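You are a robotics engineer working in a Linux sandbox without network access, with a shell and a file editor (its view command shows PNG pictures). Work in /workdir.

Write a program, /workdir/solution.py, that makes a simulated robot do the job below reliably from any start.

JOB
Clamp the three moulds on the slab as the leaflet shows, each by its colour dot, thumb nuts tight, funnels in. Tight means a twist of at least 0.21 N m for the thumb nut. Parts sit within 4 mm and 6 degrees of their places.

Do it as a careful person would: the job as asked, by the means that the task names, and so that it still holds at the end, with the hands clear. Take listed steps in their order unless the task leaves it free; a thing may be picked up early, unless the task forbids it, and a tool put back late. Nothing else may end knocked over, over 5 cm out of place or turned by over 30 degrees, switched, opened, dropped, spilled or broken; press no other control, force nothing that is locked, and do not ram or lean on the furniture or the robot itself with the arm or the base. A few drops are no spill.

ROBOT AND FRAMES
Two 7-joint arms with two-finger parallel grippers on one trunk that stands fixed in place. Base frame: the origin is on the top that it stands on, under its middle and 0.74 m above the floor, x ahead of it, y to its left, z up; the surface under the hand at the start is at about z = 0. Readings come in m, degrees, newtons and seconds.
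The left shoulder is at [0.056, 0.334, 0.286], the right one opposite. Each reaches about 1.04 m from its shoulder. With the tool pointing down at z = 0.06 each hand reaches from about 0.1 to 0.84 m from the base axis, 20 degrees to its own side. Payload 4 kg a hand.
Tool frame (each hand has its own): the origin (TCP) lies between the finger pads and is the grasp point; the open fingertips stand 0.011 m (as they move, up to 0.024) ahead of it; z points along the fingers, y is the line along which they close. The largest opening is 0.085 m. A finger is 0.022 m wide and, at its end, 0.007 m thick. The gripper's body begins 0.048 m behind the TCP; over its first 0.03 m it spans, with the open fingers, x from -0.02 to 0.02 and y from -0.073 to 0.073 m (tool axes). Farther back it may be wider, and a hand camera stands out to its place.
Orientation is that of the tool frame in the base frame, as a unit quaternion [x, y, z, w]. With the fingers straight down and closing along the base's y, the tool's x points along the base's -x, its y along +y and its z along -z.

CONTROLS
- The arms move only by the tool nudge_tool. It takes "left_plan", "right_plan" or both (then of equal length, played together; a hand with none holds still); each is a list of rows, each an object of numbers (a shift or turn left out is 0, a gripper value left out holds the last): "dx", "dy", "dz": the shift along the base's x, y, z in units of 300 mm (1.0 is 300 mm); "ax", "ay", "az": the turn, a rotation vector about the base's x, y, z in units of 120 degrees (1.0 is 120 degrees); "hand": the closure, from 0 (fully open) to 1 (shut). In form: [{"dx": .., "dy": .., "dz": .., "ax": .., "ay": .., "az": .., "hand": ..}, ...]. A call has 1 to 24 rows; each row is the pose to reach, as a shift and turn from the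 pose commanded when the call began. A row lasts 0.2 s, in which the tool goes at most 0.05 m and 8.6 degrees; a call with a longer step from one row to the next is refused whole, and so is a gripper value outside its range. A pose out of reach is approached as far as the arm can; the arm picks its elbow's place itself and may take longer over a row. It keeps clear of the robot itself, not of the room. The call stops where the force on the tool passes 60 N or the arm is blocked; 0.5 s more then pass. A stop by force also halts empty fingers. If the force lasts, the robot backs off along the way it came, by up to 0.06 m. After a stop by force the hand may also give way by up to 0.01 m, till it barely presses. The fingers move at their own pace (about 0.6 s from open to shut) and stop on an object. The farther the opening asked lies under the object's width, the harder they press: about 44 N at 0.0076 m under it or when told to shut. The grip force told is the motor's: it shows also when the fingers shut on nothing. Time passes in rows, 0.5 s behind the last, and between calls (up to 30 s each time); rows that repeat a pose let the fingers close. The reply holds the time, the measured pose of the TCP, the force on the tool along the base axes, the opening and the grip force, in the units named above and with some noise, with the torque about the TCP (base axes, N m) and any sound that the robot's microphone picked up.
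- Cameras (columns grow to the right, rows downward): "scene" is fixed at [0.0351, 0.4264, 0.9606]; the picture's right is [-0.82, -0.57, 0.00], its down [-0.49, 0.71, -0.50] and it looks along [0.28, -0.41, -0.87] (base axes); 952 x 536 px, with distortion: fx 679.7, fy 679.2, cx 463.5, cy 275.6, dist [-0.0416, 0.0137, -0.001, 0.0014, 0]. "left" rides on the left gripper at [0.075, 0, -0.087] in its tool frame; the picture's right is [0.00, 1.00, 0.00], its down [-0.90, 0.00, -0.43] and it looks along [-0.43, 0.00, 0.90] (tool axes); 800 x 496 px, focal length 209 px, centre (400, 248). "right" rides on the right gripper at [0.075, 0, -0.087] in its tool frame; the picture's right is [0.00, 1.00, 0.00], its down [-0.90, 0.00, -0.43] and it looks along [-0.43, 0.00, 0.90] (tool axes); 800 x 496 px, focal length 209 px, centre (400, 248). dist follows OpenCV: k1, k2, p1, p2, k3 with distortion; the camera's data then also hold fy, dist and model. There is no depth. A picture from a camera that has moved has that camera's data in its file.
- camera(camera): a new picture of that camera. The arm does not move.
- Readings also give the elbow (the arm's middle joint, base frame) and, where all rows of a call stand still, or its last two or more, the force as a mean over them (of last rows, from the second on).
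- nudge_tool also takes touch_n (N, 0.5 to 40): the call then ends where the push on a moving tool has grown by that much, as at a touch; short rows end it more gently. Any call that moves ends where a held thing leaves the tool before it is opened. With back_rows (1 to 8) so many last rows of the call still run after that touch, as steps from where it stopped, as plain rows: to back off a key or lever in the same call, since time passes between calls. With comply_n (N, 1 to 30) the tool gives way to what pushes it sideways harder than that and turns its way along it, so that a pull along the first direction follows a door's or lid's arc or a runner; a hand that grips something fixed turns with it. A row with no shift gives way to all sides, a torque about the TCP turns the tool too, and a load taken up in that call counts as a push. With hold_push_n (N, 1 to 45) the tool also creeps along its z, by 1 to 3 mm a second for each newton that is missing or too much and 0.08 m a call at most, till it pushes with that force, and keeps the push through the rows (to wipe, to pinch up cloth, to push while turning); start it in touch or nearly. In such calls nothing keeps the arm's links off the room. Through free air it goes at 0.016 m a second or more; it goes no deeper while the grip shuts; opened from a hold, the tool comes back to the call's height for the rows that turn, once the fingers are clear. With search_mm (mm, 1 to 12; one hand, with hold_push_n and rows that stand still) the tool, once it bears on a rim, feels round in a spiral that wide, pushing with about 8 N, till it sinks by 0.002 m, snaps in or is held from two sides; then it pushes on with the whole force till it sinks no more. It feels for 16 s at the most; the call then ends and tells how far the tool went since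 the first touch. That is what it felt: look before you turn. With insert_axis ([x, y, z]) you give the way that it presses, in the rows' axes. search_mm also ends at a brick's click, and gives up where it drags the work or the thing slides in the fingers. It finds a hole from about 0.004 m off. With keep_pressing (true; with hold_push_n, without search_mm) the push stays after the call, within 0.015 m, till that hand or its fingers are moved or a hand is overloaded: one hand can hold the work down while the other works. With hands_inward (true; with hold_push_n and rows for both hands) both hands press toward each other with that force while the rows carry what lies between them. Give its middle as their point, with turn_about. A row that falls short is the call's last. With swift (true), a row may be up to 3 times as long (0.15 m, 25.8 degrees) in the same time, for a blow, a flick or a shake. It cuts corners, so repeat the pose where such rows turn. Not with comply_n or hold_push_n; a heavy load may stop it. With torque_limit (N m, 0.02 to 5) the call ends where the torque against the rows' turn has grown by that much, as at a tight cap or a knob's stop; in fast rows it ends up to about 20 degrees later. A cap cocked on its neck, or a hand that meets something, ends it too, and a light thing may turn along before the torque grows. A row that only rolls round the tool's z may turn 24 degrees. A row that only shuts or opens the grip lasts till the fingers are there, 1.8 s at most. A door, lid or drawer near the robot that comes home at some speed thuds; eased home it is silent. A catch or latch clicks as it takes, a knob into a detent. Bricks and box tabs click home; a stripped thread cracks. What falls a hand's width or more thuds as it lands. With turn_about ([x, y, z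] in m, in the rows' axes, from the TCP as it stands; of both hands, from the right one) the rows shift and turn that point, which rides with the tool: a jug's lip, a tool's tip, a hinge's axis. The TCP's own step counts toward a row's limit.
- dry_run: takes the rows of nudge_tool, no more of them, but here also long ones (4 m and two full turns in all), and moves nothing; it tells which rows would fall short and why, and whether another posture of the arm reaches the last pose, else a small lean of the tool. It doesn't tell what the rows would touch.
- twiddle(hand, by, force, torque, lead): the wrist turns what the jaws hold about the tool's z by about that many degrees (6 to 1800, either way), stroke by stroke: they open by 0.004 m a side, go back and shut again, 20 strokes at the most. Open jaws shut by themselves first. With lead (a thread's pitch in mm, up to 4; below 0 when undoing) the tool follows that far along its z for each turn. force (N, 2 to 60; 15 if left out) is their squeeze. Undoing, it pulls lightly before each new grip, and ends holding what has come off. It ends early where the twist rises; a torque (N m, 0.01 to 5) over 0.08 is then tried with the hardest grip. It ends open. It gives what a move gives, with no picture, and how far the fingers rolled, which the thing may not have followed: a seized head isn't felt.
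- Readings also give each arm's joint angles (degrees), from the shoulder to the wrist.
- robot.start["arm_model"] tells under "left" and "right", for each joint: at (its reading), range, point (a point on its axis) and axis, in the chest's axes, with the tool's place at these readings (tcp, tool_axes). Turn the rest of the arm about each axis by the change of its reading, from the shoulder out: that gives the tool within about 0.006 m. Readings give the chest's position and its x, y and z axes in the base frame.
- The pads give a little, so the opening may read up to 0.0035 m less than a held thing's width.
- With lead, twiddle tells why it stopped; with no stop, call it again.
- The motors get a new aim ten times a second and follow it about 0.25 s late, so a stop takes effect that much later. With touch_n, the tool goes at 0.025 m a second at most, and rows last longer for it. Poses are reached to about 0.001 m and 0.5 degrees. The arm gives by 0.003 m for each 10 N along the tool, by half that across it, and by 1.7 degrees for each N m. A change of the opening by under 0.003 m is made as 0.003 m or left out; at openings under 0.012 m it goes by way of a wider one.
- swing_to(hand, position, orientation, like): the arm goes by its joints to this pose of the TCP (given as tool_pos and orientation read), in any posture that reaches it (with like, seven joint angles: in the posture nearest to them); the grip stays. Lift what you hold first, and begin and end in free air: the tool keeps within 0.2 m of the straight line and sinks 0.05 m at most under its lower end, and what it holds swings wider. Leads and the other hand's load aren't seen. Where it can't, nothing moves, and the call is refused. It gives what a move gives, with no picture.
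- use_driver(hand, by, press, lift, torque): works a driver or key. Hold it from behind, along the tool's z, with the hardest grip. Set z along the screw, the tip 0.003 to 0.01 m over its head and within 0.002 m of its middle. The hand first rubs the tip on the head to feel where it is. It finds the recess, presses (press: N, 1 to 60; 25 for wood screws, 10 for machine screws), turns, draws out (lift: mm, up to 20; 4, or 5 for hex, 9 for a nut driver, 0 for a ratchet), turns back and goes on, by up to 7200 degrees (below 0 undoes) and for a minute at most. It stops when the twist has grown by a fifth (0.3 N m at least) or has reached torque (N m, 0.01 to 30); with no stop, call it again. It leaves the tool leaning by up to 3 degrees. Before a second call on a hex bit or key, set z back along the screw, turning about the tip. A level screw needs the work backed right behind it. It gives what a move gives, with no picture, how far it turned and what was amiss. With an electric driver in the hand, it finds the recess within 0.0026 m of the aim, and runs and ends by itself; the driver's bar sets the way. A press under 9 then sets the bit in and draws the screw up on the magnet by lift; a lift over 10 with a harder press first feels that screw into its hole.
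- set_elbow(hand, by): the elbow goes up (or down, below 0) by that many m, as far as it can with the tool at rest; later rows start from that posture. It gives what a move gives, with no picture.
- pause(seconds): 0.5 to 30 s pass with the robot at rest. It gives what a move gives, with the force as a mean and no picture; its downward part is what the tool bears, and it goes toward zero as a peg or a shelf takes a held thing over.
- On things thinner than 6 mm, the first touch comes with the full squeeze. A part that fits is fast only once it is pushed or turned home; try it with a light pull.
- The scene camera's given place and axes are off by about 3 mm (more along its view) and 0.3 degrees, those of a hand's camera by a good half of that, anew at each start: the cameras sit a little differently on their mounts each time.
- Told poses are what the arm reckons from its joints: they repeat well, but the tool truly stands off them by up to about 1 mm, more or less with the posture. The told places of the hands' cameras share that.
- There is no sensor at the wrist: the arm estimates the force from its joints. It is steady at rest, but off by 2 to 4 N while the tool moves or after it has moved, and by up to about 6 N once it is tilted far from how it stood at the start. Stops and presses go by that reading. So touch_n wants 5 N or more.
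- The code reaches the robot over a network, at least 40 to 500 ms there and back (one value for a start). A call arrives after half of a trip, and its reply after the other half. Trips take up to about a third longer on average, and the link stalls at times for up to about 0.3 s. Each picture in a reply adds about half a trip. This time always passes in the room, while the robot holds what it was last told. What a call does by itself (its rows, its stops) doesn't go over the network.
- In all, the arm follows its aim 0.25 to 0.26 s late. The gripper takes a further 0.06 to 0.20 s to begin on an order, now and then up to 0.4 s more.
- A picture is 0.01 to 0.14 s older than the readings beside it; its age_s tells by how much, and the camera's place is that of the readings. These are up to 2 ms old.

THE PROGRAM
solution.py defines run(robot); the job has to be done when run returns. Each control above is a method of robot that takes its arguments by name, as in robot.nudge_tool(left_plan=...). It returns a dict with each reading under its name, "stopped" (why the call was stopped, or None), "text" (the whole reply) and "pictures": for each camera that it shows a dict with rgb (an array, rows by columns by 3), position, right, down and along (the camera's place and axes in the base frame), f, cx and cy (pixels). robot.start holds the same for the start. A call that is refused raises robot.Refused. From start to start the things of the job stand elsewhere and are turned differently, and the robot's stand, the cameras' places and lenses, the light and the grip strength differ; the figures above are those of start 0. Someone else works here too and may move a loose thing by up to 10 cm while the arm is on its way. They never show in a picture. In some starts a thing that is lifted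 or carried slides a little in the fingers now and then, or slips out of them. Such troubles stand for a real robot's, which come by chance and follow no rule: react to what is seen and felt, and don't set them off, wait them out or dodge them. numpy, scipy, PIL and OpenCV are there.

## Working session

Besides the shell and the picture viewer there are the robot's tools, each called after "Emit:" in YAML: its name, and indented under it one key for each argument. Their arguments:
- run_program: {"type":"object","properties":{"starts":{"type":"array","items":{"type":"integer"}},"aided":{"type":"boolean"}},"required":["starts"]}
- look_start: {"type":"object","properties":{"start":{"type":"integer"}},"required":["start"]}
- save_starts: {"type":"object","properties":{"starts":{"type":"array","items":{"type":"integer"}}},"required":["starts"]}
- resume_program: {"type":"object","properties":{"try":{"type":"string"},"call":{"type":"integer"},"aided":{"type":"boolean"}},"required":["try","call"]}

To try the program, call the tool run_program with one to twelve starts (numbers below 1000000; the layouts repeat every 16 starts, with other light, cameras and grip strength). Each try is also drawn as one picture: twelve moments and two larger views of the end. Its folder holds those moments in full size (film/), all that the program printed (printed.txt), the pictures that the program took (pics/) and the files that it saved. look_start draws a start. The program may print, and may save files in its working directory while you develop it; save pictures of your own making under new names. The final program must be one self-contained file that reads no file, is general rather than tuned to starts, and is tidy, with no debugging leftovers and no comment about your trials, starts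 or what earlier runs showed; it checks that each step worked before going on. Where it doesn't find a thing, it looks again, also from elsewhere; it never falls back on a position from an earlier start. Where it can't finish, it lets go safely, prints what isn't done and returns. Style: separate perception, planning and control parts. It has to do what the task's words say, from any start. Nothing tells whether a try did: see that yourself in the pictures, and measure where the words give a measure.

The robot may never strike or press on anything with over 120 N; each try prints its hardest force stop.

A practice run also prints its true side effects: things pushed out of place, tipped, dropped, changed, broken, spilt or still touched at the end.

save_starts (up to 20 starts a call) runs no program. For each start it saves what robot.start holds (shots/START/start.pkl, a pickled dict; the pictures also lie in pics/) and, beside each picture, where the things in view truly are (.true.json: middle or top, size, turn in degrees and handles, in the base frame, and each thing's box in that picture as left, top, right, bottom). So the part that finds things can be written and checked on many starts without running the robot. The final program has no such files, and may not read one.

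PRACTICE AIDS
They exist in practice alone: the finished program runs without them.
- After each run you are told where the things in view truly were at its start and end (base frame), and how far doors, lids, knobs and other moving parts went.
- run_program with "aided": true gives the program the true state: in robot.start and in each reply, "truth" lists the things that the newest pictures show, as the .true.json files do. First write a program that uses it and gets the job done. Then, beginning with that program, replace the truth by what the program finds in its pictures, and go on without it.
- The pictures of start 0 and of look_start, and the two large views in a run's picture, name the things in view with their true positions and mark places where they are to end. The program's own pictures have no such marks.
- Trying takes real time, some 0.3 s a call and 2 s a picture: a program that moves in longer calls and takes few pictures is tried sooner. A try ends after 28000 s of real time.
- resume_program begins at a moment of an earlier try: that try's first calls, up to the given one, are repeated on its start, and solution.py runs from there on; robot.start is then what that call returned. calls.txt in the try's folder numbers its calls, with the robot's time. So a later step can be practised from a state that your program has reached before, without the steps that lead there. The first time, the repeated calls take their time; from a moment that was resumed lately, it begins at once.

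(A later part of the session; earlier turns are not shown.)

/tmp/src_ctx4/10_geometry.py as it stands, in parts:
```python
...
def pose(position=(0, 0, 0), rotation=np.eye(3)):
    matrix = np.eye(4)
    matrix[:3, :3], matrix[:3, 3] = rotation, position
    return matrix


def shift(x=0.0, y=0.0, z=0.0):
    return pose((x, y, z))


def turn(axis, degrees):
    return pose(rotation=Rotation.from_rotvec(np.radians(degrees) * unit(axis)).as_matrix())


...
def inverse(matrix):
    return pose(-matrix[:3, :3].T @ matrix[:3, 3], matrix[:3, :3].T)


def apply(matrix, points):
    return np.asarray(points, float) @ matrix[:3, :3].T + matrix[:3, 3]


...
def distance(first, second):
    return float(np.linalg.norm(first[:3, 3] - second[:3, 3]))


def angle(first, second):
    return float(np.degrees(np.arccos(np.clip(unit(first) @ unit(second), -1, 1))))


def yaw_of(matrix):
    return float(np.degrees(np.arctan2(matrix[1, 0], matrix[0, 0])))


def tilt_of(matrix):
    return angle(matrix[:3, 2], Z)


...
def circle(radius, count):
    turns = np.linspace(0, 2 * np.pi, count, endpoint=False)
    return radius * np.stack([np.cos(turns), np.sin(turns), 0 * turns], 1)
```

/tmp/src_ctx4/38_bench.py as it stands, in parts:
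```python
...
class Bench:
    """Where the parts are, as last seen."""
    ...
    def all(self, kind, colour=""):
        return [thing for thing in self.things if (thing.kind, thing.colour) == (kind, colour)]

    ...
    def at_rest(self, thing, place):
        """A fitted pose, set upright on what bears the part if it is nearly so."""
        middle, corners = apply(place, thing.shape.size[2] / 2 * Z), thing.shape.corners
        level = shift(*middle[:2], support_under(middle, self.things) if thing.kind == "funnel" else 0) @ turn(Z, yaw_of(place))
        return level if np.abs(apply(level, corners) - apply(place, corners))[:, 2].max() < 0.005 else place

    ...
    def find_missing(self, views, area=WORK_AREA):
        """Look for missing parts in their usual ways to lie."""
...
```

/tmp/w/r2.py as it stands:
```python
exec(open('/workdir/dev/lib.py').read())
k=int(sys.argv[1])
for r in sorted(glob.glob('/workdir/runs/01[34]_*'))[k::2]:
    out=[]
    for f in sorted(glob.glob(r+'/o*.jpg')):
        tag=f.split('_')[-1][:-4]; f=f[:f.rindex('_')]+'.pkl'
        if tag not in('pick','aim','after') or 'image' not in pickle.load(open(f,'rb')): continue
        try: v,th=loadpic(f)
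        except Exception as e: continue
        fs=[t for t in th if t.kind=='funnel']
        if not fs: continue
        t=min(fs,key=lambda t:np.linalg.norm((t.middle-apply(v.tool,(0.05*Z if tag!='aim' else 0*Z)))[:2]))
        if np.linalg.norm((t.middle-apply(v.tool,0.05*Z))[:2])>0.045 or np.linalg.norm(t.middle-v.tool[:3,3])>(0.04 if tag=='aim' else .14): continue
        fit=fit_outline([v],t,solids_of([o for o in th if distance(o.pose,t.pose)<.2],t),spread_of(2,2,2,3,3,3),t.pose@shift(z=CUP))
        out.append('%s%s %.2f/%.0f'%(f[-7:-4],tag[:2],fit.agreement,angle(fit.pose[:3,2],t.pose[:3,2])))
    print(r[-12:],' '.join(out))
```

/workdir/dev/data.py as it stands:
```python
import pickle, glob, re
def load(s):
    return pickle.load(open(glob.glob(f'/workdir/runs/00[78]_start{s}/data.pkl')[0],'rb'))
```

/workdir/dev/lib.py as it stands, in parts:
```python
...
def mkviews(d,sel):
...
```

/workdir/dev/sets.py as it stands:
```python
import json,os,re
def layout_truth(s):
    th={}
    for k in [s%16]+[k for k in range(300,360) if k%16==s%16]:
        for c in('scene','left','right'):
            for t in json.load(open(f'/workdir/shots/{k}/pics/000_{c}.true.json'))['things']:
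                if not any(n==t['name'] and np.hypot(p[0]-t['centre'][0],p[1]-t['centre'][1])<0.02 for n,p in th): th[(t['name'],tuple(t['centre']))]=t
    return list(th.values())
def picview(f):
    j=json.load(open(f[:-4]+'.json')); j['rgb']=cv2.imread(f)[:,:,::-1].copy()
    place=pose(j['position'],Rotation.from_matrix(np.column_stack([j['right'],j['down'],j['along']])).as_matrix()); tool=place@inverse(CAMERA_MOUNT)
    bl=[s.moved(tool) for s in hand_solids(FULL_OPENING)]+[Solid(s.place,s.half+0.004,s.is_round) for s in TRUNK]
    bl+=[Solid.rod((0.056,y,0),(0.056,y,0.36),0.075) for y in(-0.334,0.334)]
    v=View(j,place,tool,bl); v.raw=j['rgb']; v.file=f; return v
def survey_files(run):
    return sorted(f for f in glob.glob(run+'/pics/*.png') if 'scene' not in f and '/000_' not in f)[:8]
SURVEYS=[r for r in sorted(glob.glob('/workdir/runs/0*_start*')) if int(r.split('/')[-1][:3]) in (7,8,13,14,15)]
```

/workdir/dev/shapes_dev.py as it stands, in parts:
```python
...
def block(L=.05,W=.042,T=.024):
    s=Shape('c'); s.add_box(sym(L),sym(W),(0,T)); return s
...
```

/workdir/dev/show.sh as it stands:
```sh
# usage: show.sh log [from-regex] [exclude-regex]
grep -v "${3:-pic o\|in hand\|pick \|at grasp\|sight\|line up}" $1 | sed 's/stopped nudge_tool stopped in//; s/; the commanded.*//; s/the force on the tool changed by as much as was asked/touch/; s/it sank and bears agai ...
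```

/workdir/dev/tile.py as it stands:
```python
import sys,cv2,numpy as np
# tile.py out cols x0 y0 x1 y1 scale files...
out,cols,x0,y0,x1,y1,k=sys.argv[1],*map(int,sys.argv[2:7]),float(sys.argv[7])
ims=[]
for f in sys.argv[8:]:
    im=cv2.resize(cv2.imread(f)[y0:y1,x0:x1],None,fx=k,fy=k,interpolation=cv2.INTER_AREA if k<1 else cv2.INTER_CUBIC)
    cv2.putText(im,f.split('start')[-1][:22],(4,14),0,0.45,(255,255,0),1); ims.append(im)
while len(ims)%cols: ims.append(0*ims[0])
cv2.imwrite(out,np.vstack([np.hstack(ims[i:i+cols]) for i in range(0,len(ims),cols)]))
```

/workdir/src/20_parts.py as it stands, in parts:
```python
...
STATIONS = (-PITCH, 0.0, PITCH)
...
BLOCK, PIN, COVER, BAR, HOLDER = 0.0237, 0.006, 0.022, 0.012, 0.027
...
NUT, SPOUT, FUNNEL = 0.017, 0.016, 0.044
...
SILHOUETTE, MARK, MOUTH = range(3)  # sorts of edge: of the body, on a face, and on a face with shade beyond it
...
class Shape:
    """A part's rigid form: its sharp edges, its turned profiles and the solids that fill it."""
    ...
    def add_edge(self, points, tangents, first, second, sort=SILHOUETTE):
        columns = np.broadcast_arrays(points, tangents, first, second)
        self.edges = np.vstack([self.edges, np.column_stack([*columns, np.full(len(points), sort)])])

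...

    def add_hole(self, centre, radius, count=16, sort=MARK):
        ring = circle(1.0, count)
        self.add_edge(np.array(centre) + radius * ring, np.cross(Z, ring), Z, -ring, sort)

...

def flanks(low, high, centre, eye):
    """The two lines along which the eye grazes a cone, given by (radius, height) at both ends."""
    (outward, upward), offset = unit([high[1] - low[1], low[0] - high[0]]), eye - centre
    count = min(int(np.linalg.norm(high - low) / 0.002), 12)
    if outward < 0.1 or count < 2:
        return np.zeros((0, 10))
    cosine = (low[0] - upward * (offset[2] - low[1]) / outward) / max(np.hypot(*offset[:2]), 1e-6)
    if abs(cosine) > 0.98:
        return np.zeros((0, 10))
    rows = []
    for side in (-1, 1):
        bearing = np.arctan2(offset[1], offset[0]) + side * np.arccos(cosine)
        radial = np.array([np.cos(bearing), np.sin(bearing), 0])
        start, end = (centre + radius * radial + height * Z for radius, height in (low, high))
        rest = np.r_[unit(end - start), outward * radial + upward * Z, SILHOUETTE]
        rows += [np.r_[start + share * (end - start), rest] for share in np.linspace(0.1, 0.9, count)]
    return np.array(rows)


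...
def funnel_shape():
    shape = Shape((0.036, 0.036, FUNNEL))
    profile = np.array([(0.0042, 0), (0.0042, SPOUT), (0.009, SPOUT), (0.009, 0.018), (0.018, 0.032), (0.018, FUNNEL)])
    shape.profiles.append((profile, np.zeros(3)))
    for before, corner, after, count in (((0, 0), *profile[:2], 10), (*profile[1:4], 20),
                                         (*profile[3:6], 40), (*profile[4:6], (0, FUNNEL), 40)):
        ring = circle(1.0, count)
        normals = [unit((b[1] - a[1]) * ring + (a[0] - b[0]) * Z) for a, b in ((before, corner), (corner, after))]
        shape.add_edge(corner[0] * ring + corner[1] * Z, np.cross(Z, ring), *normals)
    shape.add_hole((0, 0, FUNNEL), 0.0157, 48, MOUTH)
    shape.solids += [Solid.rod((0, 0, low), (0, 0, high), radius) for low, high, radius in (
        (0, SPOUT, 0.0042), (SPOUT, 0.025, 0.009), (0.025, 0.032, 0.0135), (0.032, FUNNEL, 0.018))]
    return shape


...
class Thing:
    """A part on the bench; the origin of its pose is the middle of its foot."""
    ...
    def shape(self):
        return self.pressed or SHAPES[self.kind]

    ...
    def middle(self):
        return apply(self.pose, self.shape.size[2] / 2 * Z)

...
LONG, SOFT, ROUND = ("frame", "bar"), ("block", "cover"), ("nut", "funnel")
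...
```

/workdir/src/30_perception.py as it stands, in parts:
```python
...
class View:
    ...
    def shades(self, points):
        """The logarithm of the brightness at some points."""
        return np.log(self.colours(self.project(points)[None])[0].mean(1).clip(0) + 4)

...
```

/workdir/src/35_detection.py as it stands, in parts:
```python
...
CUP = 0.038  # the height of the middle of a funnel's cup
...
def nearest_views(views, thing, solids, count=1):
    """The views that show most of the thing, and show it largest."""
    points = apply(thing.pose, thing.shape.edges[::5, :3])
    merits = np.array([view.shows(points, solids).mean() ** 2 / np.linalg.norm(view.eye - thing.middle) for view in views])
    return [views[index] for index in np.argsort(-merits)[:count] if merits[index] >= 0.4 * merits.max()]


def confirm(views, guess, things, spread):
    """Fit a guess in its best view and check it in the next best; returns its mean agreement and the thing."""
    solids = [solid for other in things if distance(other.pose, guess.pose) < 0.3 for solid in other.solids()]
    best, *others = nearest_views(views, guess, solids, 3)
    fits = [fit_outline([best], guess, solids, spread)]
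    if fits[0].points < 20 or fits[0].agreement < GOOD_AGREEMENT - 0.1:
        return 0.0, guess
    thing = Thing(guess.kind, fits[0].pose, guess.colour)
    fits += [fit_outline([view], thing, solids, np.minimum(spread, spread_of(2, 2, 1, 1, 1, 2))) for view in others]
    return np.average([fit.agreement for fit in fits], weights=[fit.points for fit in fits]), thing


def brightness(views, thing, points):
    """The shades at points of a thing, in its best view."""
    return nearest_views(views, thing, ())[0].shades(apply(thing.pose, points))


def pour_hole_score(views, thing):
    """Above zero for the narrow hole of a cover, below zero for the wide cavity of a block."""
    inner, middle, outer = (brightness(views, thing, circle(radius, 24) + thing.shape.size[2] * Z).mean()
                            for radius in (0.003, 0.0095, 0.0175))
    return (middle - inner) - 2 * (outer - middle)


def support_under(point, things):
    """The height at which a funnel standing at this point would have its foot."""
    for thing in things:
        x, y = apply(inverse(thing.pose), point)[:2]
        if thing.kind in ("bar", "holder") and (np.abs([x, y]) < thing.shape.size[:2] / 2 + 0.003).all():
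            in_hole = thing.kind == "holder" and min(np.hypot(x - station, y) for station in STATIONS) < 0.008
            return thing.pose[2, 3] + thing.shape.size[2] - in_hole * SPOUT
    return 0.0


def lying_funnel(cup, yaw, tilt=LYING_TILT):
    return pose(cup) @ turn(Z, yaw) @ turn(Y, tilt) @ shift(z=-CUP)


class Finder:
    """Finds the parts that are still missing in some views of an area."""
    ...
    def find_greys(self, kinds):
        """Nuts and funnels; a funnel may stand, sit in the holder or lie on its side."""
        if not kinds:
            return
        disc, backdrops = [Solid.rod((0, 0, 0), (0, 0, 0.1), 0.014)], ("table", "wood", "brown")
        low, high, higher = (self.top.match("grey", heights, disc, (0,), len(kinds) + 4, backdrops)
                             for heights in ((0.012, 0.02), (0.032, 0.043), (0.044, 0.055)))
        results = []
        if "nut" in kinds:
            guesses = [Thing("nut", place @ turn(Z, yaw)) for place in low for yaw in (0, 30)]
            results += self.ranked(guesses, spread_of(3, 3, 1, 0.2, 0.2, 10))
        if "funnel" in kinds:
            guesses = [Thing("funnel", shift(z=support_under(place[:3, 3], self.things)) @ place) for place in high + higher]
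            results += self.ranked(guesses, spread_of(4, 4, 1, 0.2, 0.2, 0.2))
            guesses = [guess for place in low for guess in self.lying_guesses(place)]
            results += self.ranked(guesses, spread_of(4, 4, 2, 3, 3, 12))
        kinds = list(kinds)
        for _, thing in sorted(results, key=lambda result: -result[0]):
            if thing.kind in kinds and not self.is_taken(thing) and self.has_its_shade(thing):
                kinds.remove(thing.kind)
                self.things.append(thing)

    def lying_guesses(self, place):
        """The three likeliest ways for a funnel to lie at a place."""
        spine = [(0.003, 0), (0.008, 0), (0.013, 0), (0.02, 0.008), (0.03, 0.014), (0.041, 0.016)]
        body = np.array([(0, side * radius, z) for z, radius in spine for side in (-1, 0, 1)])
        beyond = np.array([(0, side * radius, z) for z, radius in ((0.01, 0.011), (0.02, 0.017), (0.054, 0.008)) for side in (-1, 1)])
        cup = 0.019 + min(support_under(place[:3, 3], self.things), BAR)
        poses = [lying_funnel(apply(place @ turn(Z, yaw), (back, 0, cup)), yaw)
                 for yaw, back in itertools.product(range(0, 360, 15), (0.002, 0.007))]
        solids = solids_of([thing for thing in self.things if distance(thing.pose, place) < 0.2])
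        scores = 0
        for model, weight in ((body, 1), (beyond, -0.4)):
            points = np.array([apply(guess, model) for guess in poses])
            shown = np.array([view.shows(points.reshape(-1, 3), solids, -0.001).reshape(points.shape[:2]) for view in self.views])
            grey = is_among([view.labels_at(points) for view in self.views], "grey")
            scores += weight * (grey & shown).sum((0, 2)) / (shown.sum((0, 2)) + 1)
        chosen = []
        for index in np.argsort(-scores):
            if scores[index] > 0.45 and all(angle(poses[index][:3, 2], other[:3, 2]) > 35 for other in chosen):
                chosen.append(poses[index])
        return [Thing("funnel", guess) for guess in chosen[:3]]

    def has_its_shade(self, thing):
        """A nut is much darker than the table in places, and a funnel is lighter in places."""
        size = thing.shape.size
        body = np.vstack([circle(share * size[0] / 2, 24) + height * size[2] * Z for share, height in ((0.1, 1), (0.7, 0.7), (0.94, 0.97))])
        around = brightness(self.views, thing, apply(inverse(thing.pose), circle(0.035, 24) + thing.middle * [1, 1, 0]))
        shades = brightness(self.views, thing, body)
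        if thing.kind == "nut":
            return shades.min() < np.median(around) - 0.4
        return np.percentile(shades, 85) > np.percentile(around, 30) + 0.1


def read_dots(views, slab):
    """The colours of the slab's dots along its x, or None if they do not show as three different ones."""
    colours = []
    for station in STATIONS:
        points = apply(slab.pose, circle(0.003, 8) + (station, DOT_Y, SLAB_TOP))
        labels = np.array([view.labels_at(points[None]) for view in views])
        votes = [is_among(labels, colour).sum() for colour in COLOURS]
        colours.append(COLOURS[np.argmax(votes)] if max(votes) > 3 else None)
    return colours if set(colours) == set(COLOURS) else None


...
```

```bash
cd /workdir; python3 - <<'E'
p='src/20_parts.py'; s=open(p).read()
s=s.replace('''def flanks(low, high''','''class FunnelShape(Shape):
    def outline(self, eye):
        """The outline, with the drain where that shows through the mouth."""
        drain, ring = 0.0185 * Z, circle(1.0, 12)
        rows = super().outline(eye)
        if angle(eye - drain, Z) > 27:
            return rows
        return np.vstack([rows, np.column_stack([drain + 0.0021 * ring, np.cross(Z, ring), -ring, np.full(12, MOUTH)])])


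def flanks(low, high''')
s=s.replace("shape = Shape((0.036, 0.036, FUNNEL))","shape = FunnelShape((0.036, 0.036, FUNNEL))")
s=s.replace("0.0157, 48, MOUTH","0.016, 36, MOUTH")
open(p,'w').write(s)
p='src/35_detection.py'; s=open(p).read()
a=s.index("def support_under"); b=s.index("def lying_funnel")
s=s[:a]+'''def supports_under(point, things, play=0.003):
    """The heights at which a funnel standing about at this point may have its foot, the table's first."""
    heights = [0.0]
    for thing in things:
        x, y = apply(inverse(thing.pose), point)[:2]
        if thing.kind in ("bar", "holder") and (np.abs([x, y]) < thing.shape.size[:2] / 2 + play).all():
            top, to_hole = thing.pose[2, 3] + thing.shape.size[2], min(np.hypot(x - station, y) for station in STATIONS)
            heights += [top] + [top - SPOUT] * int(top > SPOUT and to_hole < play + 0.003)
    return heights


'''+s[b:]
s=s.replace('''            guesses = [Thing("funnel", shift(z=support_under(place[:3, 3], self.things)) @ place) for place in high + higher]
''','''            guesses = [Thing("funnel", shift(z=height) @ place) for place in high + higher
                       for height in supports_under(place[:3, 3], self.things, 0.008)]
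''')
s=s.replace("cup = 0.019 + min(support_under(place[:3, 3], self.things), BAR)","cup = 0.019 + min(max(supports_under(place[:3, 3], self.things)), BAR)")
open(p,'w').write(s)
p='src/38_bench.py'; s=open(p).read()
s=s.replace('''        level = shift(*middle[:2], support_under(middle, self.things) if thing.kind == "funnel" else 0) @ turn(Z, yaw_of(place))
''','''        heights = supports_under(middle, self.things) if thing.kind == "funnel" else [0]
        level = shift(*middle[:2], min(heights, key=lambda height: abs(height - place[2, 3]))) @ turn(Z, yaw_of(place))
''')
open(p,'w').write(s)
E
bash /tmp/w/two.sh /tmp/w/r2.py | grep 014; bash /tmp/w/two.sh /tmp/w/t5.py | grep -v "\[\] \[\]"
```

```text
013_start177 014pi 0.97/0 015pi 0.99/0
013_start181 013pi 0.97/1 014pi 0.94/0 016pi 0.99/2
013_start183 013pi 0.98/0 014pi 0.98/0 015pi 0.96/0 016pi 0.98/1
014_start192 043pi 0.97/0 044pi 1.00/1 045ai 0.79/1 046ai 0.86/1 047pi 1.00/1 048pi 1.00/1 049ai 0.64/2 050ai 0.76/1
014_start194 
014_start197 064pi 1.00/0 065pi 1.00/1 066ai 0.87/0 067ai 0.91/0 068af 1.00/1 070pi 0.99/1 071ai 0.93/1 072ai 0.96/0 073af 0.97/0 075pi 0.99/1 076ai 0.96/1 077ai 0.97/1 078af 0.98/1
014_start201 
014_start203 036pi 0.98/1 037pi 1.00/1 038ai 0.80/0 039ai 0.80/0 056pi 0.85/1 057pi 0.99/0 058ai 0.86/1 059ai 0.91/1 060af 0.99/1 061pi 0.95/0 062pi 0.96/1 063ai 0.96/1 064ai 0.99/0 065af 0.97/1 066pi 0.95/0 067pi 0.98/0 068ai 0.90/1 069ai 0.88/0 073pi 0.96/1 074pi 0.94/1 075ai 0.78/2 076ai 0.82/1 077af 0.99/0
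014_start206 039pi 0.95/1 040pi 0.97/0 041ai 0.96/0 042ai 0.89/0 060pi 0.95/1 061pi 0.89/0 062ai 0.89/0 063ai 0.90/0 064af 1.00/1 065pi 0.52/0 066pi 0.51/4 067pi 0.64/2 068pi 0.81/5 069pi 0.70/4 071pi 0.63/1 072ai 0.36/1 073ai 0.35/0 074af 0.37/1 077pi 0.53/4 078pi 0.60/2 079ai 0.56/1 080ai 0.60/0 081af 0.55/1 083pi 0.99/0 084ai 0.91/1 085ai 0.89/1 086af 0.99/0
013_start180 014pi 0.99/1 016pi 0.97/1
013_start182 014pi 1.00/1 016pi 1.00/1 019pi 0.82/1 020pi 0.89/0
013_start188 011pi 1.00/1 012pi 0.99/1 014pi 0.99/1
013_start191 011pi 0.96/0 012pi 0.97/0 014pi 0.97/0 017pi 1.00/0 018pi 0.96/0
014_start193 045pi 0.99/4 046pi 0.93/1 047ai 0.84/1 048ai 0.82/1
014_start195 
014_start199 
014_start202 037pi 1.00/1 038ai 0.89/0 039ai 0.86/2 040ai 0.83/1 041pi 0.98/0 042pi 0.99/1 043ai 0.89/0 044ai 0.90/1 045ai 0.87/0 047pi 0.97/3 048ai 0.74/1 049ai 0.89/1 050ai 0.89/1 074pi 1.00/0 075pi 1.00/1 076ai 0.88/0 077ai 0.86/0 078af 1.00/1 079pi 0.97/0 080pi 0.95/1 081ai 0.88/0 082ai 0.88/0 083af 1.00/0 084pi 0.95/0 085pi 0.94/1 086ai 0.94/0 087ai 0.94/0 088af 1.00/0
014_start205 
014_start207 036pi 0.99/0 037pi 0.99/1 038ai 0.93/1 039ai 0.94/0 040pi 0.94/0 041pi 0.97/0 042ai 0.88/2 043ai 0.92/0 044ai 0.89/0 067pi 0.98/1 068pi 0.95/2 069ai 0.90/2 070ai 0.94/2 071af 0.92/1 073pi 0.99/1 074ai 0.91/0 075ai 0.91/0 076af 0.98/0 077pi 0.96/0 078pi 0.94/1 079ai 0.96/1 080ai 0.96/0 081af 0.98/1
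008_start165 16 11s True clut 162 [] ['LEAF [-0.011  0.006]']
008_start174 16 12s True clut 158 [] ['funnel@[ 0.341 -0.16 ] e1 dy0 tilt 0/0']
013_start177 16 13s True clut 150 [] ['nut@[ 0.382 -0.169] e3 dy-29 tilt 0/0']
013_start181 16 12s True clut 158 [] ['funnel@[ 0.308 -0.243] e6 dy0 tilt 0/0']
013_start183 16 12s True clut 199 [] ['funnel@[ 0.341 -0.2  ] e7 dy0 tilt 0/0']
013_start190 16 11s True clut 470 [] ['LEAF [ 0.077 -0.026]']
014_start192 16 12s True clut 198 [] ['funnel@[ 0.168 -0.247] e17 dy0 tilt 64/64', 'funnel@[ 0.233 -0.246] e5 dy0 tilt 0/0']
014_start197 16 12s True clut 151 [] ['funnel@[ 0.308 -0.243] e5 dy0 tilt 0/0']
014_start203 16 12s True clut 158 [] ['funnel@[0.247 0.041] e3 dy0 tilt 0/0']
014_start206 16 11s True clut 154 [] ['funnel@[ 0.341 -0.16 ] e4 dy0 tilt 0/0', 'funnel@[ 0.409 -0.238] e25 dy0 tilt 62/0', 'funnel@[ 0.52 -0.23] e23 dy0 tilt 61/0']
008_start170 16 11s True clut 183 [] ['funnel@[ 0.463 -0.146] e2 dy0 tilt 0/0']
013_start188 16 11s True clut 194 [] ['funnel@[ 0.371 -0.365] e1 dy0 tilt 0/0']
014_start195 16 12s True clut 138 [] ['nut@[ 0.177 -0.348] e219 dy-14 tilt 0/0']
014_start199 16 12s True clut 201 [] ['funnel@[ 0.341 -0.2  ] e8 dy0 tilt 0/0']
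014_start207 16 11s True clut 185 [] ['funnel@[ 0.269 -0.338] e4 dy0 tilt 0/0', 'funnel@[ 0.394 -0.313] e3 dy0 tilt 0/0']
```

```bash
cd /workdir; cat > /tmp/w/t7.py <<'E'
exec(open('/workdir/dev/lib.py').read()); exec(open('/workdir/dev/sets.py').read())
_c=confirm; _f=fit_outline; FL=[]
def fit_outline(v,t,*a):
    r=_f(v,t,*a); FL.append((r,t.pose,v[0])); return r
def confirm(views,guess,things,spread):
    FL.clear(); r=_c(views,guess,things,spread)
    if guess.kind in ROUND and np.linalg.norm(guess.middle[:2]-P)<0.04: print('  ',guess.kind,r[1].middle.round(3),round(tilt_of(r[1].pose)),'%.2f'%r[0],' '.join('v%d %.2f/%d/%.1f'%(views.index(v),f.agreement,f.points,1e3*distance(f.pose@shift(z=CUP),p@shift(z=CUP))) for f,p,v in FL), Finder.has_its_shade(type('F',(),dict(views=views)),r[1]))
    return r
for a in sys.argv[1:]:
    r,x,y=a.split(','); r='/workdir/runs/'+r; s=int(r.split('start')[1]); P=np.array([float(x),float(y)]); print(a)
    vs=mkviews(load(s),lambda p:p['tag']=='survey') if '/00' in r else [picview(f) for f in survey_files(r)]
    b=Bench(); b.find_missing(vs)
E
python3 /tmp/w/t7.py 014_start192,0.168,-0.247 014_start206,0.409,-0.238 014_start206,0.52,-0.23 014_start195,0.177,-0.348 014_start199,0.341,-0.2 014_start207,0.269,-0.338
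```

```text
014_start192,0.168,-0.247
   nut [ 0.166 -0.25   0.009] 0 0.67 v2 0.60/48/4.7 v0 0.60/43/2.2 v1 0.81/43/5.7 False
   nut [ 0.172 -0.26   0.009] 0 0.67 v0 0.72/40/10.5 v2 0.40/52/0.8 v1 0.93/45/2.1 False
   funnel [ 0.182 -0.243  0.022] 0 0.58 v0 0.62/86/4.2 v1 0.54/101/2.3 True
   funnel [ 0.185 -0.236  0.033] 0 0.52 v0 0.58/86/7.9 v1 0.47/109/3.8 True
   funnel [ 0.183 -0.241  0.022] 0 0.59 v0 0.64/86/4.0 v1 0.54/101/7.5 True
   funnel [ 0.185 -0.236  0.033] 0 0.52 v0 0.55/86/2.4 v1 0.50/109/4.2 True
   funnel [ 0.185 -0.246  0.023] 65 0.69 v0 0.81/75/7.8 v1 0.71/70/3.7 v2 0.51/57/0.8 True
   funnel [ 0.189 -0.252  0.022] 65 0.60 v0 0.53/112/6.1 v1 0.59/68/3.3 v2 0.75/60/1.2 True
   funnel [ 0.175 -0.26   0.024] 66 0.52 v0 0.70/99/8.2 v1 0.61/114/3.4 v2 0.26/108/3.2 True
014_start206,0.409,-0.238
   nut [ 0.408 -0.241  0.008] 0 0.00 v0 0.47/51/7.2 True
   nut [ 0.408 -0.241  0.008] 0 0.00 v0 0.47/58/5.1 True
   funnel [ 0.41  -0.236  0.022] 0 0.62 v0 0.65/94/2.8 v1 0.59/96/0.8 True
   funnel [ 0.411 -0.237  0.022] 0 0.61 v0 0.62/96/6.1 v1 0.60/96/1.7 True
   funnel [ 0.416 -0.262  0.015] 63 0.67 v0 0.62/80/16.4 v1 0.71/85/6.9 True
   funnel [ 0.405 -0.254  0.014] 65 0.45 v0 0.59/85/8.9 v1 0.46/82/5.7 v2 0.22/58/2.6 True
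   funnel [ 0.401 -0.239  0.012] 66 0.00 v0 0.49/67/7.2 True
014_start206,0.52,-0.23
   nut [ 0.521 -0.238  0.009] 0 0.50 v1 0.64/64/6.4 v0 0.56/64/3.0 v2 0.26/53/1.3 True
   nut [ 0.52  -0.24   0.009] 0 0.57 v1 0.75/64/8.6 v0 0.39/64/1.6 True
   funnel [ 0.52  -0.231  0.022] 0 0.67 v1 0.70/99/2.4 v0 0.65/113/0.4 True
   funnel [ 0.52  -0.231  0.022] 0 0.67 v1 0.69/99/6.0 v0 0.65/113/0.5 True
   funnel [ 0.523 -0.253  0.014] 62 0.73 v1 0.75/113/14.6 v0 0.70/113/8.0 True
   funnel [ 0.533 -0.247  0.014] 64 0.55 v1 0.57/115/13.0 v0 0.53/98/6.3 True
   funnel [ 0.528 -0.235  0.013] 64 0.56 v1 0.61/114/4.6 v0 0.52/114/3.9 True
014_start195,0.177,-0.348
   nut [ 0.179 -0.351  0.009] 0 0.78 v0 0.83/64/1.0 v2 0.62/64/2.3 v1 0.88/64/1.0 False
   nut [ 0.179 -0.352  0.009] 0 0.75 v0 0.81/64/1.5 v2 0.64/64/3.1 v1 0.80/64/1.6 False
   funnel [ 0.173 -0.354  0.012] 66 0.00 v0 0.28/115/4.8 True
   funnel [ 0.176 -0.359  0.012] 66 0.00 v0 0.40/93/1.4 True
   funnel [ 0.173 -0.348  0.012] 66 0.00 v0 0.37/79/6.6 True
014_start199,0.341,-0.2
   funnel [ 0.345 -0.208  0.022] 0 0.90 v0 0.86/86/3.0 v1 0.94/84/5.6 True
   funnel [ 0.339 -0.197  0.047] 0 0.73 v0 0.67/98/11.8 v1 0.80/89/11.3 True
   funnel [ 0.342 -0.203  0.032] 0 0.86 v0 0.83/98/4.7 v1 0.89/83/1.2 True
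   funnel [ 0.345 -0.207  0.022] 0 0.93 v0 0.93/86/5.9 v1 0.93/84/5.3 True
   funnel [ 0.339 -0.196  0.048] 0 0.75 v0 0.70/98/6.4 v1 0.80/89/11.5 True
   funnel [ 0.342 -0.203  0.032] 0 0.85 v0 0.81/98/1.1 v1 0.89/83/1.2 True
014_start207,0.269,-0.338
   funnel [ 0.265 -0.338  0.022] 0 0.93 v2 0.91/105/5.5 v0 0.93/103/7.2 v1 0.93/101/5.1 True
   funnel [ 0.272 -0.339  0.033] 0 0.89 v2 0.99/109/8.7 v0 0.83/108/1.3 v1 0.85/106/0.8 True
   funnel [ 0.265 -0.338  0.023] 0 0.89 v2 0.94/105/5.7 v0 0.93/103/8.0 v1 0.80/101/4.4 True
   funnel [ 0.272 -0.339  0.033] 0 0.89 v2 1.00/109/2.1 v0 0.83/108/1.5 v1 0.85/106/0.9 True
```

```bash
cd /workdir; python3 - <<'E'
p='src/20_parts.py'; s=open(p).read()
a=s.index("class FunnelShape"); b=s.index("def flanks")
s=s[:a]+'''class FunnelShape(Shape):
    def outline(self, eye):
        """The outline with the shaded mouth and drain where they show; blur widens the rim and the drain."""
        rows, blur = [super().outline(eye)], 0.0055 * np.linalg.norm(eye)
        for height, radius, count, slant in ((FUNNEL, 0.0171 - np.hypot(0.001, blur), 36, 78), (0.0185, np.hypot(0.002, blur), 12, 27)):
            if angle(eye - height * Z, Z) < slant:
                ring = circle(1.0, count)
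                rows.append(np.column_stack([height * Z + radius * ring, np.cross(Z, ring), -ring, np.full(count, MOUTH)]))
        return np.vstack(rows)


'''+s[b:]
s=s.replace("    shape.add_hole((0, 0, FUNNEL), 0.016, 36, MOUTH)\n","")
s=s.replace('''    def add_hole(self, centre, radius, count=16, sort=MARK):
        ring = circle(1.0, count)
        self.add_edge(np.array(centre) + radius * ring, np.cross(Z, ring), Z, -ring, sort)''','''    def add_hole(self, centre, radius):
        ring = circle(1.0, 16)
        self.add_edge(np.array(centre) + radius * ring, np.cross(Z, ring), Z, -ring, MARK)''')
open(p,'w').write(s)
p='src/35_detection.py'; s=open(p).read()
s=s.replace('''    return np.average([fit.agreement for fit in fits], weights=[fit.points for fit in fits]), thing
''','''    strays = [0] + [np.linalg.norm(replace(thing, pose=fit.pose).middle - thing.middle) for fit in fits[1:]]
    merits = [fit.agreement - 30 * max(stray - 0.003, 0) * (thing.kind in ROUND) for fit, stray in zip(fits, strays)]
    return np.average(merits, weights=[fit.points for fit in fits]), thing
''')
s=s.replace('''"""Fit a guess in its best view and check it in the next best; returns its mean agreement and the thing."""''','''"""Fit a guess in its best view and check it in the next best; returns a merit and the thing."""''')
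a=s.index("        around = brightness(self.views, thing, apply(inverse"); b=s.index("def read_dots")
s=s[:a]+'''        body, around = apply(thing.pose, body), circle(0.035, 24) + thing.middle * [1, 1, 0]
        views = nearest_views(self.views, thing, (), 3)
        if thing.kind == "nut":
            return any(view.shades(body).min() < np.median(view.shades(around)) - 0.4 for view in views)
        return np.percentile(views[0].shades(body), 85) > np.percentile(views[0].shades(around), 30) + 0.1


'''+s[b:]
a=s.index("def brightness"); b=s.index("def supports_under")
s=s[:a]+'''def pour_hole_score(views, thing):
    """Above zero for the narrow hole of a cover, below zero for the wide cavity of a block."""
    view = nearest_views(views, thing, ())[0]
    inner, middle, outer = (view.shades(apply(thing.pose, circle(radius, 24) + thing.shape.size[2] * Z)).mean()
                            for radius in (0.003, 0.0095, 0.0175))
    return (middle - inner) - 2 * (outer - middle)


'''+s[b:]
open(p,'w').write(s)
E
bash /tmp/w/two.sh /tmp/w/r2.py | grep 014_ | cut -c1-330; bash /tmp/w/two.sh /tmp/w/t5.py | grep -v "\[\] \[\]"
```

```text
014_start192 043pi 1.00/2 044pi 1.00/1 045ai 0.73/1 046ai 0.73/2 047pi 0.99/3 048pi 0.99/0 049ai 0.66/1 050ai 0.74/1
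014_start194 
014_start197 064pi 0.97/3 065pi 1.00/2 066ai 0.93/0 067ai 0.96/0 068af 1.00/2 070pi 1.00/2 071ai 1.00/0 072ai 0.97/0 073af 0.99/2 075pi 0.98/3 076ai 0.99/2 077ai 0.93/1 078af 0.99/0
014_start201 
014_start203 036pi 0.97/3 037pi 1.00/2 038ai 0.84/0 039ai 0.81/0 056pi 0.86/0 057pi 0.99/0 058ai 0.86/1 059ai 0.91/1 060af 0.99/1 061pi 0.96/2 062pi 0.97/1 063ai 0.96/1 064ai 1.00/1 065af 0.93/3 066pi 0.95/0 067pi 0.98/0 068ai 0.90/1 069ai 0.88/0 073pi 0.97/1 074pi 0.95/0 075ai 0.70/1 076ai 0.78/1 077af 1.00/1
014_start206 039pi 0.97/1 040pi 0.98/1 041ai 0.96/1 042ai 0.90/0 060pi 0.94/1 061pi 0.88/1 062ai 0.93/1 063ai 0.90/0 064af 0.97/1 065pi 0.60/1 066pi 0.46/0 067pi 0.67/2 068pi 0.79/5 069pi 0.69/4 071pi 0.52/1 072ai 0.37/0 073ai 0.39/0 074af 0.43/0 077pi 0.50/3 078pi 0.63/1 079ai 0.52/0 080ai 0.55/0 081af 0.56/2 083pi 0.99/1 084ai
014_start193 045pi 0.97/3 046pi 0.91/1 047ai 0.79/1 048ai 0.85/1
014_start195 
014_start199 
014_start202 037pi 0.98/2 038ai 0.88/1 039ai 0.90/2 040ai 0.93/2 041pi 0.98/2 042pi 0.99/2 043ai 0.97/0 044ai 0.88/2 045ai 0.93/1 047pi 0.97/1 048ai 0.81/1 049ai 0.91/1 050ai 0.91/0 074pi 0.97/3 075pi 0.99/2 076ai 0.93/0 077ai 0.90/0 078af 1.00/2 079pi 0.94/3 080pi 0.94/2 081ai 0.91/0 082ai 0.97/1 083af 1.00/2 084pi 0.95/2 085pi
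014_start205 
014_start207 036pi 0.99/2 037pi 0.99/2 038ai 0.96/0 039ai 0.97/0 040pi 0.94/3 041pi 0.98/1 042ai 0.89/2 043ai 0.88/0 044ai 0.89/0 067pi 0.97/1 068pi 0.94/0 069ai 0.88/3 070ai 0.93/3 071af 0.89/4 073pi 0.97/2 074ai 0.91/1 075ai 0.97/0 076af 0.96/2 077pi 0.95/3 078pi 0.95/2 079ai 0.97/1 080ai 0.96/0 081af 0.98/3
008_start165 16 10s True clut 162 [] ['LEAF [-0.011  0.006]']
013_start177 16 10s True clut 150 [] ['nut@[ 0.382 -0.169] e3 dy-29 tilt 0/0']
013_start190 16 10s True clut 470 [] ['LEAF [ 0.077 -0.026]']
014_start192 16 11s True clut 198 [] ['funnel@[ 0.168 -0.247] e17 dy0 tilt 64/64']
008_start173 16 12s True clut 101 [] ['funnel@[ 0.187 -0.052] e3 dy0 tilt 0/0']
```

```bash
cd /workdir; echo == 195; bash dev/show.sh runs/014_start195/log.txt "" "pic o\|pick \|sight" | head -24; echo; cat runs/014_start195/printed.txt | uniq -c | head; echo == 205; bash dev/show.sh runs/014_start205/log.txt "^ 687" | head -30; cat runs/014_start205/printed.txt | uniq -c | cut -c1-200| head -30; echo == 194;  grep -n "stopped\|TEXT\|TROUBLE" runs/014_start194/log.txt | tail -14 | cut -c1-200; echo == 192; bash dev/show.sh runs/014_start192/log.txt "transfer bar" "pic o\|pick \|sight" | head -12
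```

```text
== 195
  41 #18 stock: missing [('bar', '')] ['pink', 'blue', 'yellow']
  41 #18 === transfer frame left 0.5 True lean 0 0
  72 #25 mount left d[2.0 -1.6 0.6] r[-0.3 -0.3 -0.2] d[214.7 28.2 0.0] r[-0.0 -0.0 -92.7]
  97 #40 gripped 0.054 0.054 26.8 [-0.5, -0.2, 1.4]
 100 #43 in hand d[-0.5 0.5 0.2] r[0.1 -0.2 0.1] agr 0.98 250 1
 103 #45 in hand d[-0.5 0.6 0.2] r[0.1 -0.2 0.1] agr 0.95 249 1
 103 #45 line up d[0.3 0.4 -20.0] r[-0.5 0.0 0.5]
 107 #48 in hand d[-0.5 0.5 0.2] r[0.1 -0.2 0.1] agr 0.97 249 1
 107 #48 line up d[0.3 0.0 -0.3] r[0.1 0.2 0.1]
 117 #53    row 10 (left): touch
 117 #53 lowered d[-0.5 -0.2 50.0] r[0.2 0.3 0.3] [-0.1, -0.9, 0.8]
 138 #54 felt d[-0.6 -1.4 -2.0] r[-0.0 -0.2 1.3] [0.0, -1.3, 7.4] False
 144 #57 in hand d[-1.3 0.4 -1.3] r[0.8 8.1 0.9] agr 0.93 243 1
 144 #57 line up d[-1.6 -3.5 -0.0] r[8.6 0.9 -1.4]
 147 #60 in hand d[-1.5 0.5 0.4] r[1.5 16.2 0.8] agr 0.93 270 1
 147 #60 TROUBLE the frame has turned in the fingers
 171 #68    row 11 (left): touch
 172 #69 DROPPED frame d[350.3 43.3 23.7] r[-120.2 118.5 18.8] 0.0664
 172 #69 LOST frame
 198 #77 guesses [(np.float64(1.82), array([0.35 , 0.049, 0.023]), 0)]
 220 #83 close look frame 1.79 [0.35  0.049 0.023] 0
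 220 #83 === transfer frame left 0.2 True lean 0 0
 245 #98 gripped 0.054 0.054 27.2 [0.7, 0.0, 0.5]
 249 #101 in hand d[0.7 0.5 -0.7] r[0.1 -0.2 -0.1] agr 0.98 244 1

      1 the frame has turned in the fingers
      1 swing_to was refused: it found no way there; nothing moved
      2 the right arm has no free way
      1 the bar is not to be found
     17 the right arm has no free way
      1 the bar is not to be found
      2 the right arm has no free way
      1 the bar is not to be found
     15 the right arm has no free way
      1 the bar is not to be found
== 205
 687 #298 after: nut 0.97 64 d[-0.2 0.8 -1.1] r[0.2 -0.1 -22.3]
 687 #298 TROUBLE there is no way to move the nut
 719 #299 TROUBLE there is no way to move the nut
 750 #300 TROUBLE there is no way to move the nut
 806 #313 stock: missing [] ['pink', 'blue', 'yellow']
 806 #313 === transfer nut right 0.7 True lean 0 0
 818 #315   stopped swing_to stopped (right): the force on the tool passed its limit at 64 N (the readings are from after the stop)
 818 #315 TROUBLE the right arm did not finish its swing (stopped (right): the force on the tool passed its limit at 64 N (the readings are from after the stop)
 820 #316 === transfer nut right 0.4 True lean 0 0
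 826 #317    row 4 (right): the force on the tool passed its limit at 60 N (the readings are from after the stop)
 826 #317 TROUBLE the right hand did not get there (stopped in row 4 (right): the force on the tool passed its limit at 60 N (the readings are from after the stop)
 827 #318 === transfer nut right 0.4 True lean 0 0
 833 #319    row 4 (right): the force on the tool passed its limit at 74 N (the readings are from after the stop)
 833 #319 TROUBLE the right hand did not get there (stopped in row 4 (right): the force on the tool passed its limit at 74 N (the readings are from after the stop)
 862 #336 stock: missing [] ['pink', 'blue', 'yellow']
 862 #336 TROUBLE there is no way to move the nut
 894 #337 TROUBLE there is no way to move the nut
 918 #338 TROUBLE there is no way to move the nut
      3 there is no way to move the nut
      6 the right arm has no free way
      1 the right arm did not finish its swing (stopped (right hand): the force on the tool passed its limit at 64 N (the readings are from after the stop); the commanded pose is now the measured one)
      1 the right hand did not get there (stopped in row 4 (right hand): the force on the tool passed its limit at 60 N (the readings are from after the stop); the commanded pose is now the measured o
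      1 the right hand did not get there (stopped in row 4 (right hand): the force on the tool passed its limit at 74 N (the readings are from after the stop); the commanded pose is now the measured o
      3 there is no way to move the nut
      1 Not fitted: nut, funnel, funnel, funnel
== 194
234: 902 #452 TROUBLE swing_to was refused: it found no way there; nothing moved
235: 922 #458   stopped nudge_tool stopped in row 14 (right hand): the force on the tool changed by as much as was asked; the commanded pose now lies on the row's line, as far along as the tool got
270:1118 #552 TROUBLE the yellow block is not where it was
271:1137 #558   stopped nudge_tool stopped in row 14 (left hand): the force on the tool changed by as much as was asked; the commanded pose now lies on the row's line, as far along as the tool got
289:1200 #591 TROUBLE the yellow block is not where it was
290:1228 #598   stopped nudge_tool stopped in row 15 (left hand): the force on the tool changed by as much as was asked; the commanded pose now lies on the row's line, as far along as the tool got
300:1336 #645 TROUBLE swing_to was refused: it found no way there; nothing moved
313:1413 #686 TROUBLE the yellow block is not where it was
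314:1415 #687   TEXT t axes: [[1.0, 0.0, 0.0], [0.0, 1.0, 0.0], [0.0, 0.0, 1.0]] heard: thud, thud
315:1440 #693   stopped nudge_tool stopped in row 11 (right hand): the force on the tool changed by as much as was asked; the commanded pose now lies on the row's line, as far along as the tool got
329:1515 #734 TROUBLE the yellow block is not where it was
330:1539 #741   stopped nudge_tool stopped in row 7 (right hand): the force on the tool changed by as much as was asked; the commanded pose now lies on the row's line, as far along as the tool got
345:1620 #783 TROUBLE the yellow block is not where it was
346:1645 #790   stopped nudge_tool stopped in row 13 (right hand): the force on the tool changed by as much as was asked; the commanded pose now lies on the row's line, as far along as the tool got
== 192
 628 #360 === transfer bar left 0.3 True lean 0 0
 646 #375 gripped 0.032 0.0322 20.3 [-0.1, 0.5, 0.1]
 650 #378 in hand d[-0.7 -0.3 -0.7] r[0.0 0.3 0.1] agr 0.98 109 1
 653 #380 in hand d[-0.3 -0.4 -0.6] r[0.0 -0.0 0.1] agr 0.99 109 1
 653 #380 line up d[0.9 -1.1 -33.6] r[0.1 0.3 -0.1]
 656 #383 in hand d[-0.4 -0.4 -0.6] r[0.1 0.1 0.1] agr 1.00 109 1
 656 #383 line up d[0.1 1.4 0.3] r[-0.3 -0.1 -0.0]
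 666 #389    row 6 (left): touch
 666 #389 lowered d[0.3 0.1 3.6] r[-0.2 0.4 0.0] [1.2, -0.3, -0.1]
 684 #390 felt d[-1.0 1.1 -1.4] r[-0.4 -0.3 0.5] [4.8, -1.7, 7.7] False
 687 #393 in hand d[1.1 -0.4 -1.7] r[-0.2 -9.8 1.6] agr 0.98 95 1
 687 #393 line up d[-4.1 -3.6 2.6] r[2.1 -9.5 1.0]
```

```bash
cd /workdir; ls runs/014_start205/film runs/014_start194/film; sed -n 296,322p runs/014_start205/calls.txt | tr '\n' ';'; ls runs/014_start205/pics | tail -40 | grep png | tr '\n' ' '; python3 dev/tile.py /tmp/a.png 3 0 0 2000 2000 0.6 $(ls runs/014_start205/film/*.png | tail -6) $(ls runs/014_start194/film/*.png | tail -3)
```

```text
runs/014_start194/film:
00_0s.png
01_54s.png
02_113s.png
03_170s.png
04_243s.png
05_395s.png
06_545s.png
07_848s.png
08_992s.png
09_1160s.png
10_1433s.png
11_1660s.png

runs/014_start205/film:
00_0s.png
01_30s.png
02_78s.png
03_104s.png
04_130s.png
05_164s.png
06_231s.png
07_293s.png
08_364s.png
09_461s.png
10_750s.png
11_941s.png
296 685.4 s nudge_tool;297 686.9 s nudge_tool;298 687.0 s camera;299 718.8 s pause;300 750.4 s pause;301 782.1 s pause;302 784.9 s swing_to;303 786.4 s nudge_tool;304 786.5 s camera;305 790.0 s nudge_tool;306 790.1 s camera;307 792.8 s nudge_tool;308 793.0 s camera;309 796.4 s swing_to;310 796.5 s camera;311 802.3 s swing_to;312 802.4 s camera;313 806.3 s swing_to;314 816.3 s swing_to;315 818.4 s swing_to;316 820.0 s pause;317 825.8 s nudge_tool;318 827.4 s pause;319 833.2 s nudge_tool;320 834.9 s pause;321 838.0 s nudge_tool;322 838.1 s camera;302_left.png 306_left.png 308_left.png 321_left.png 324_left.png 327_left.png 340_left.png 347_left.png 350_left.png 352_left.png 354_left.png 356_right.png 367_right.png 369_right.png 371_right.png 373_right.png 375_left.png 377_left.png 379_left.png 381_left.png 
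```

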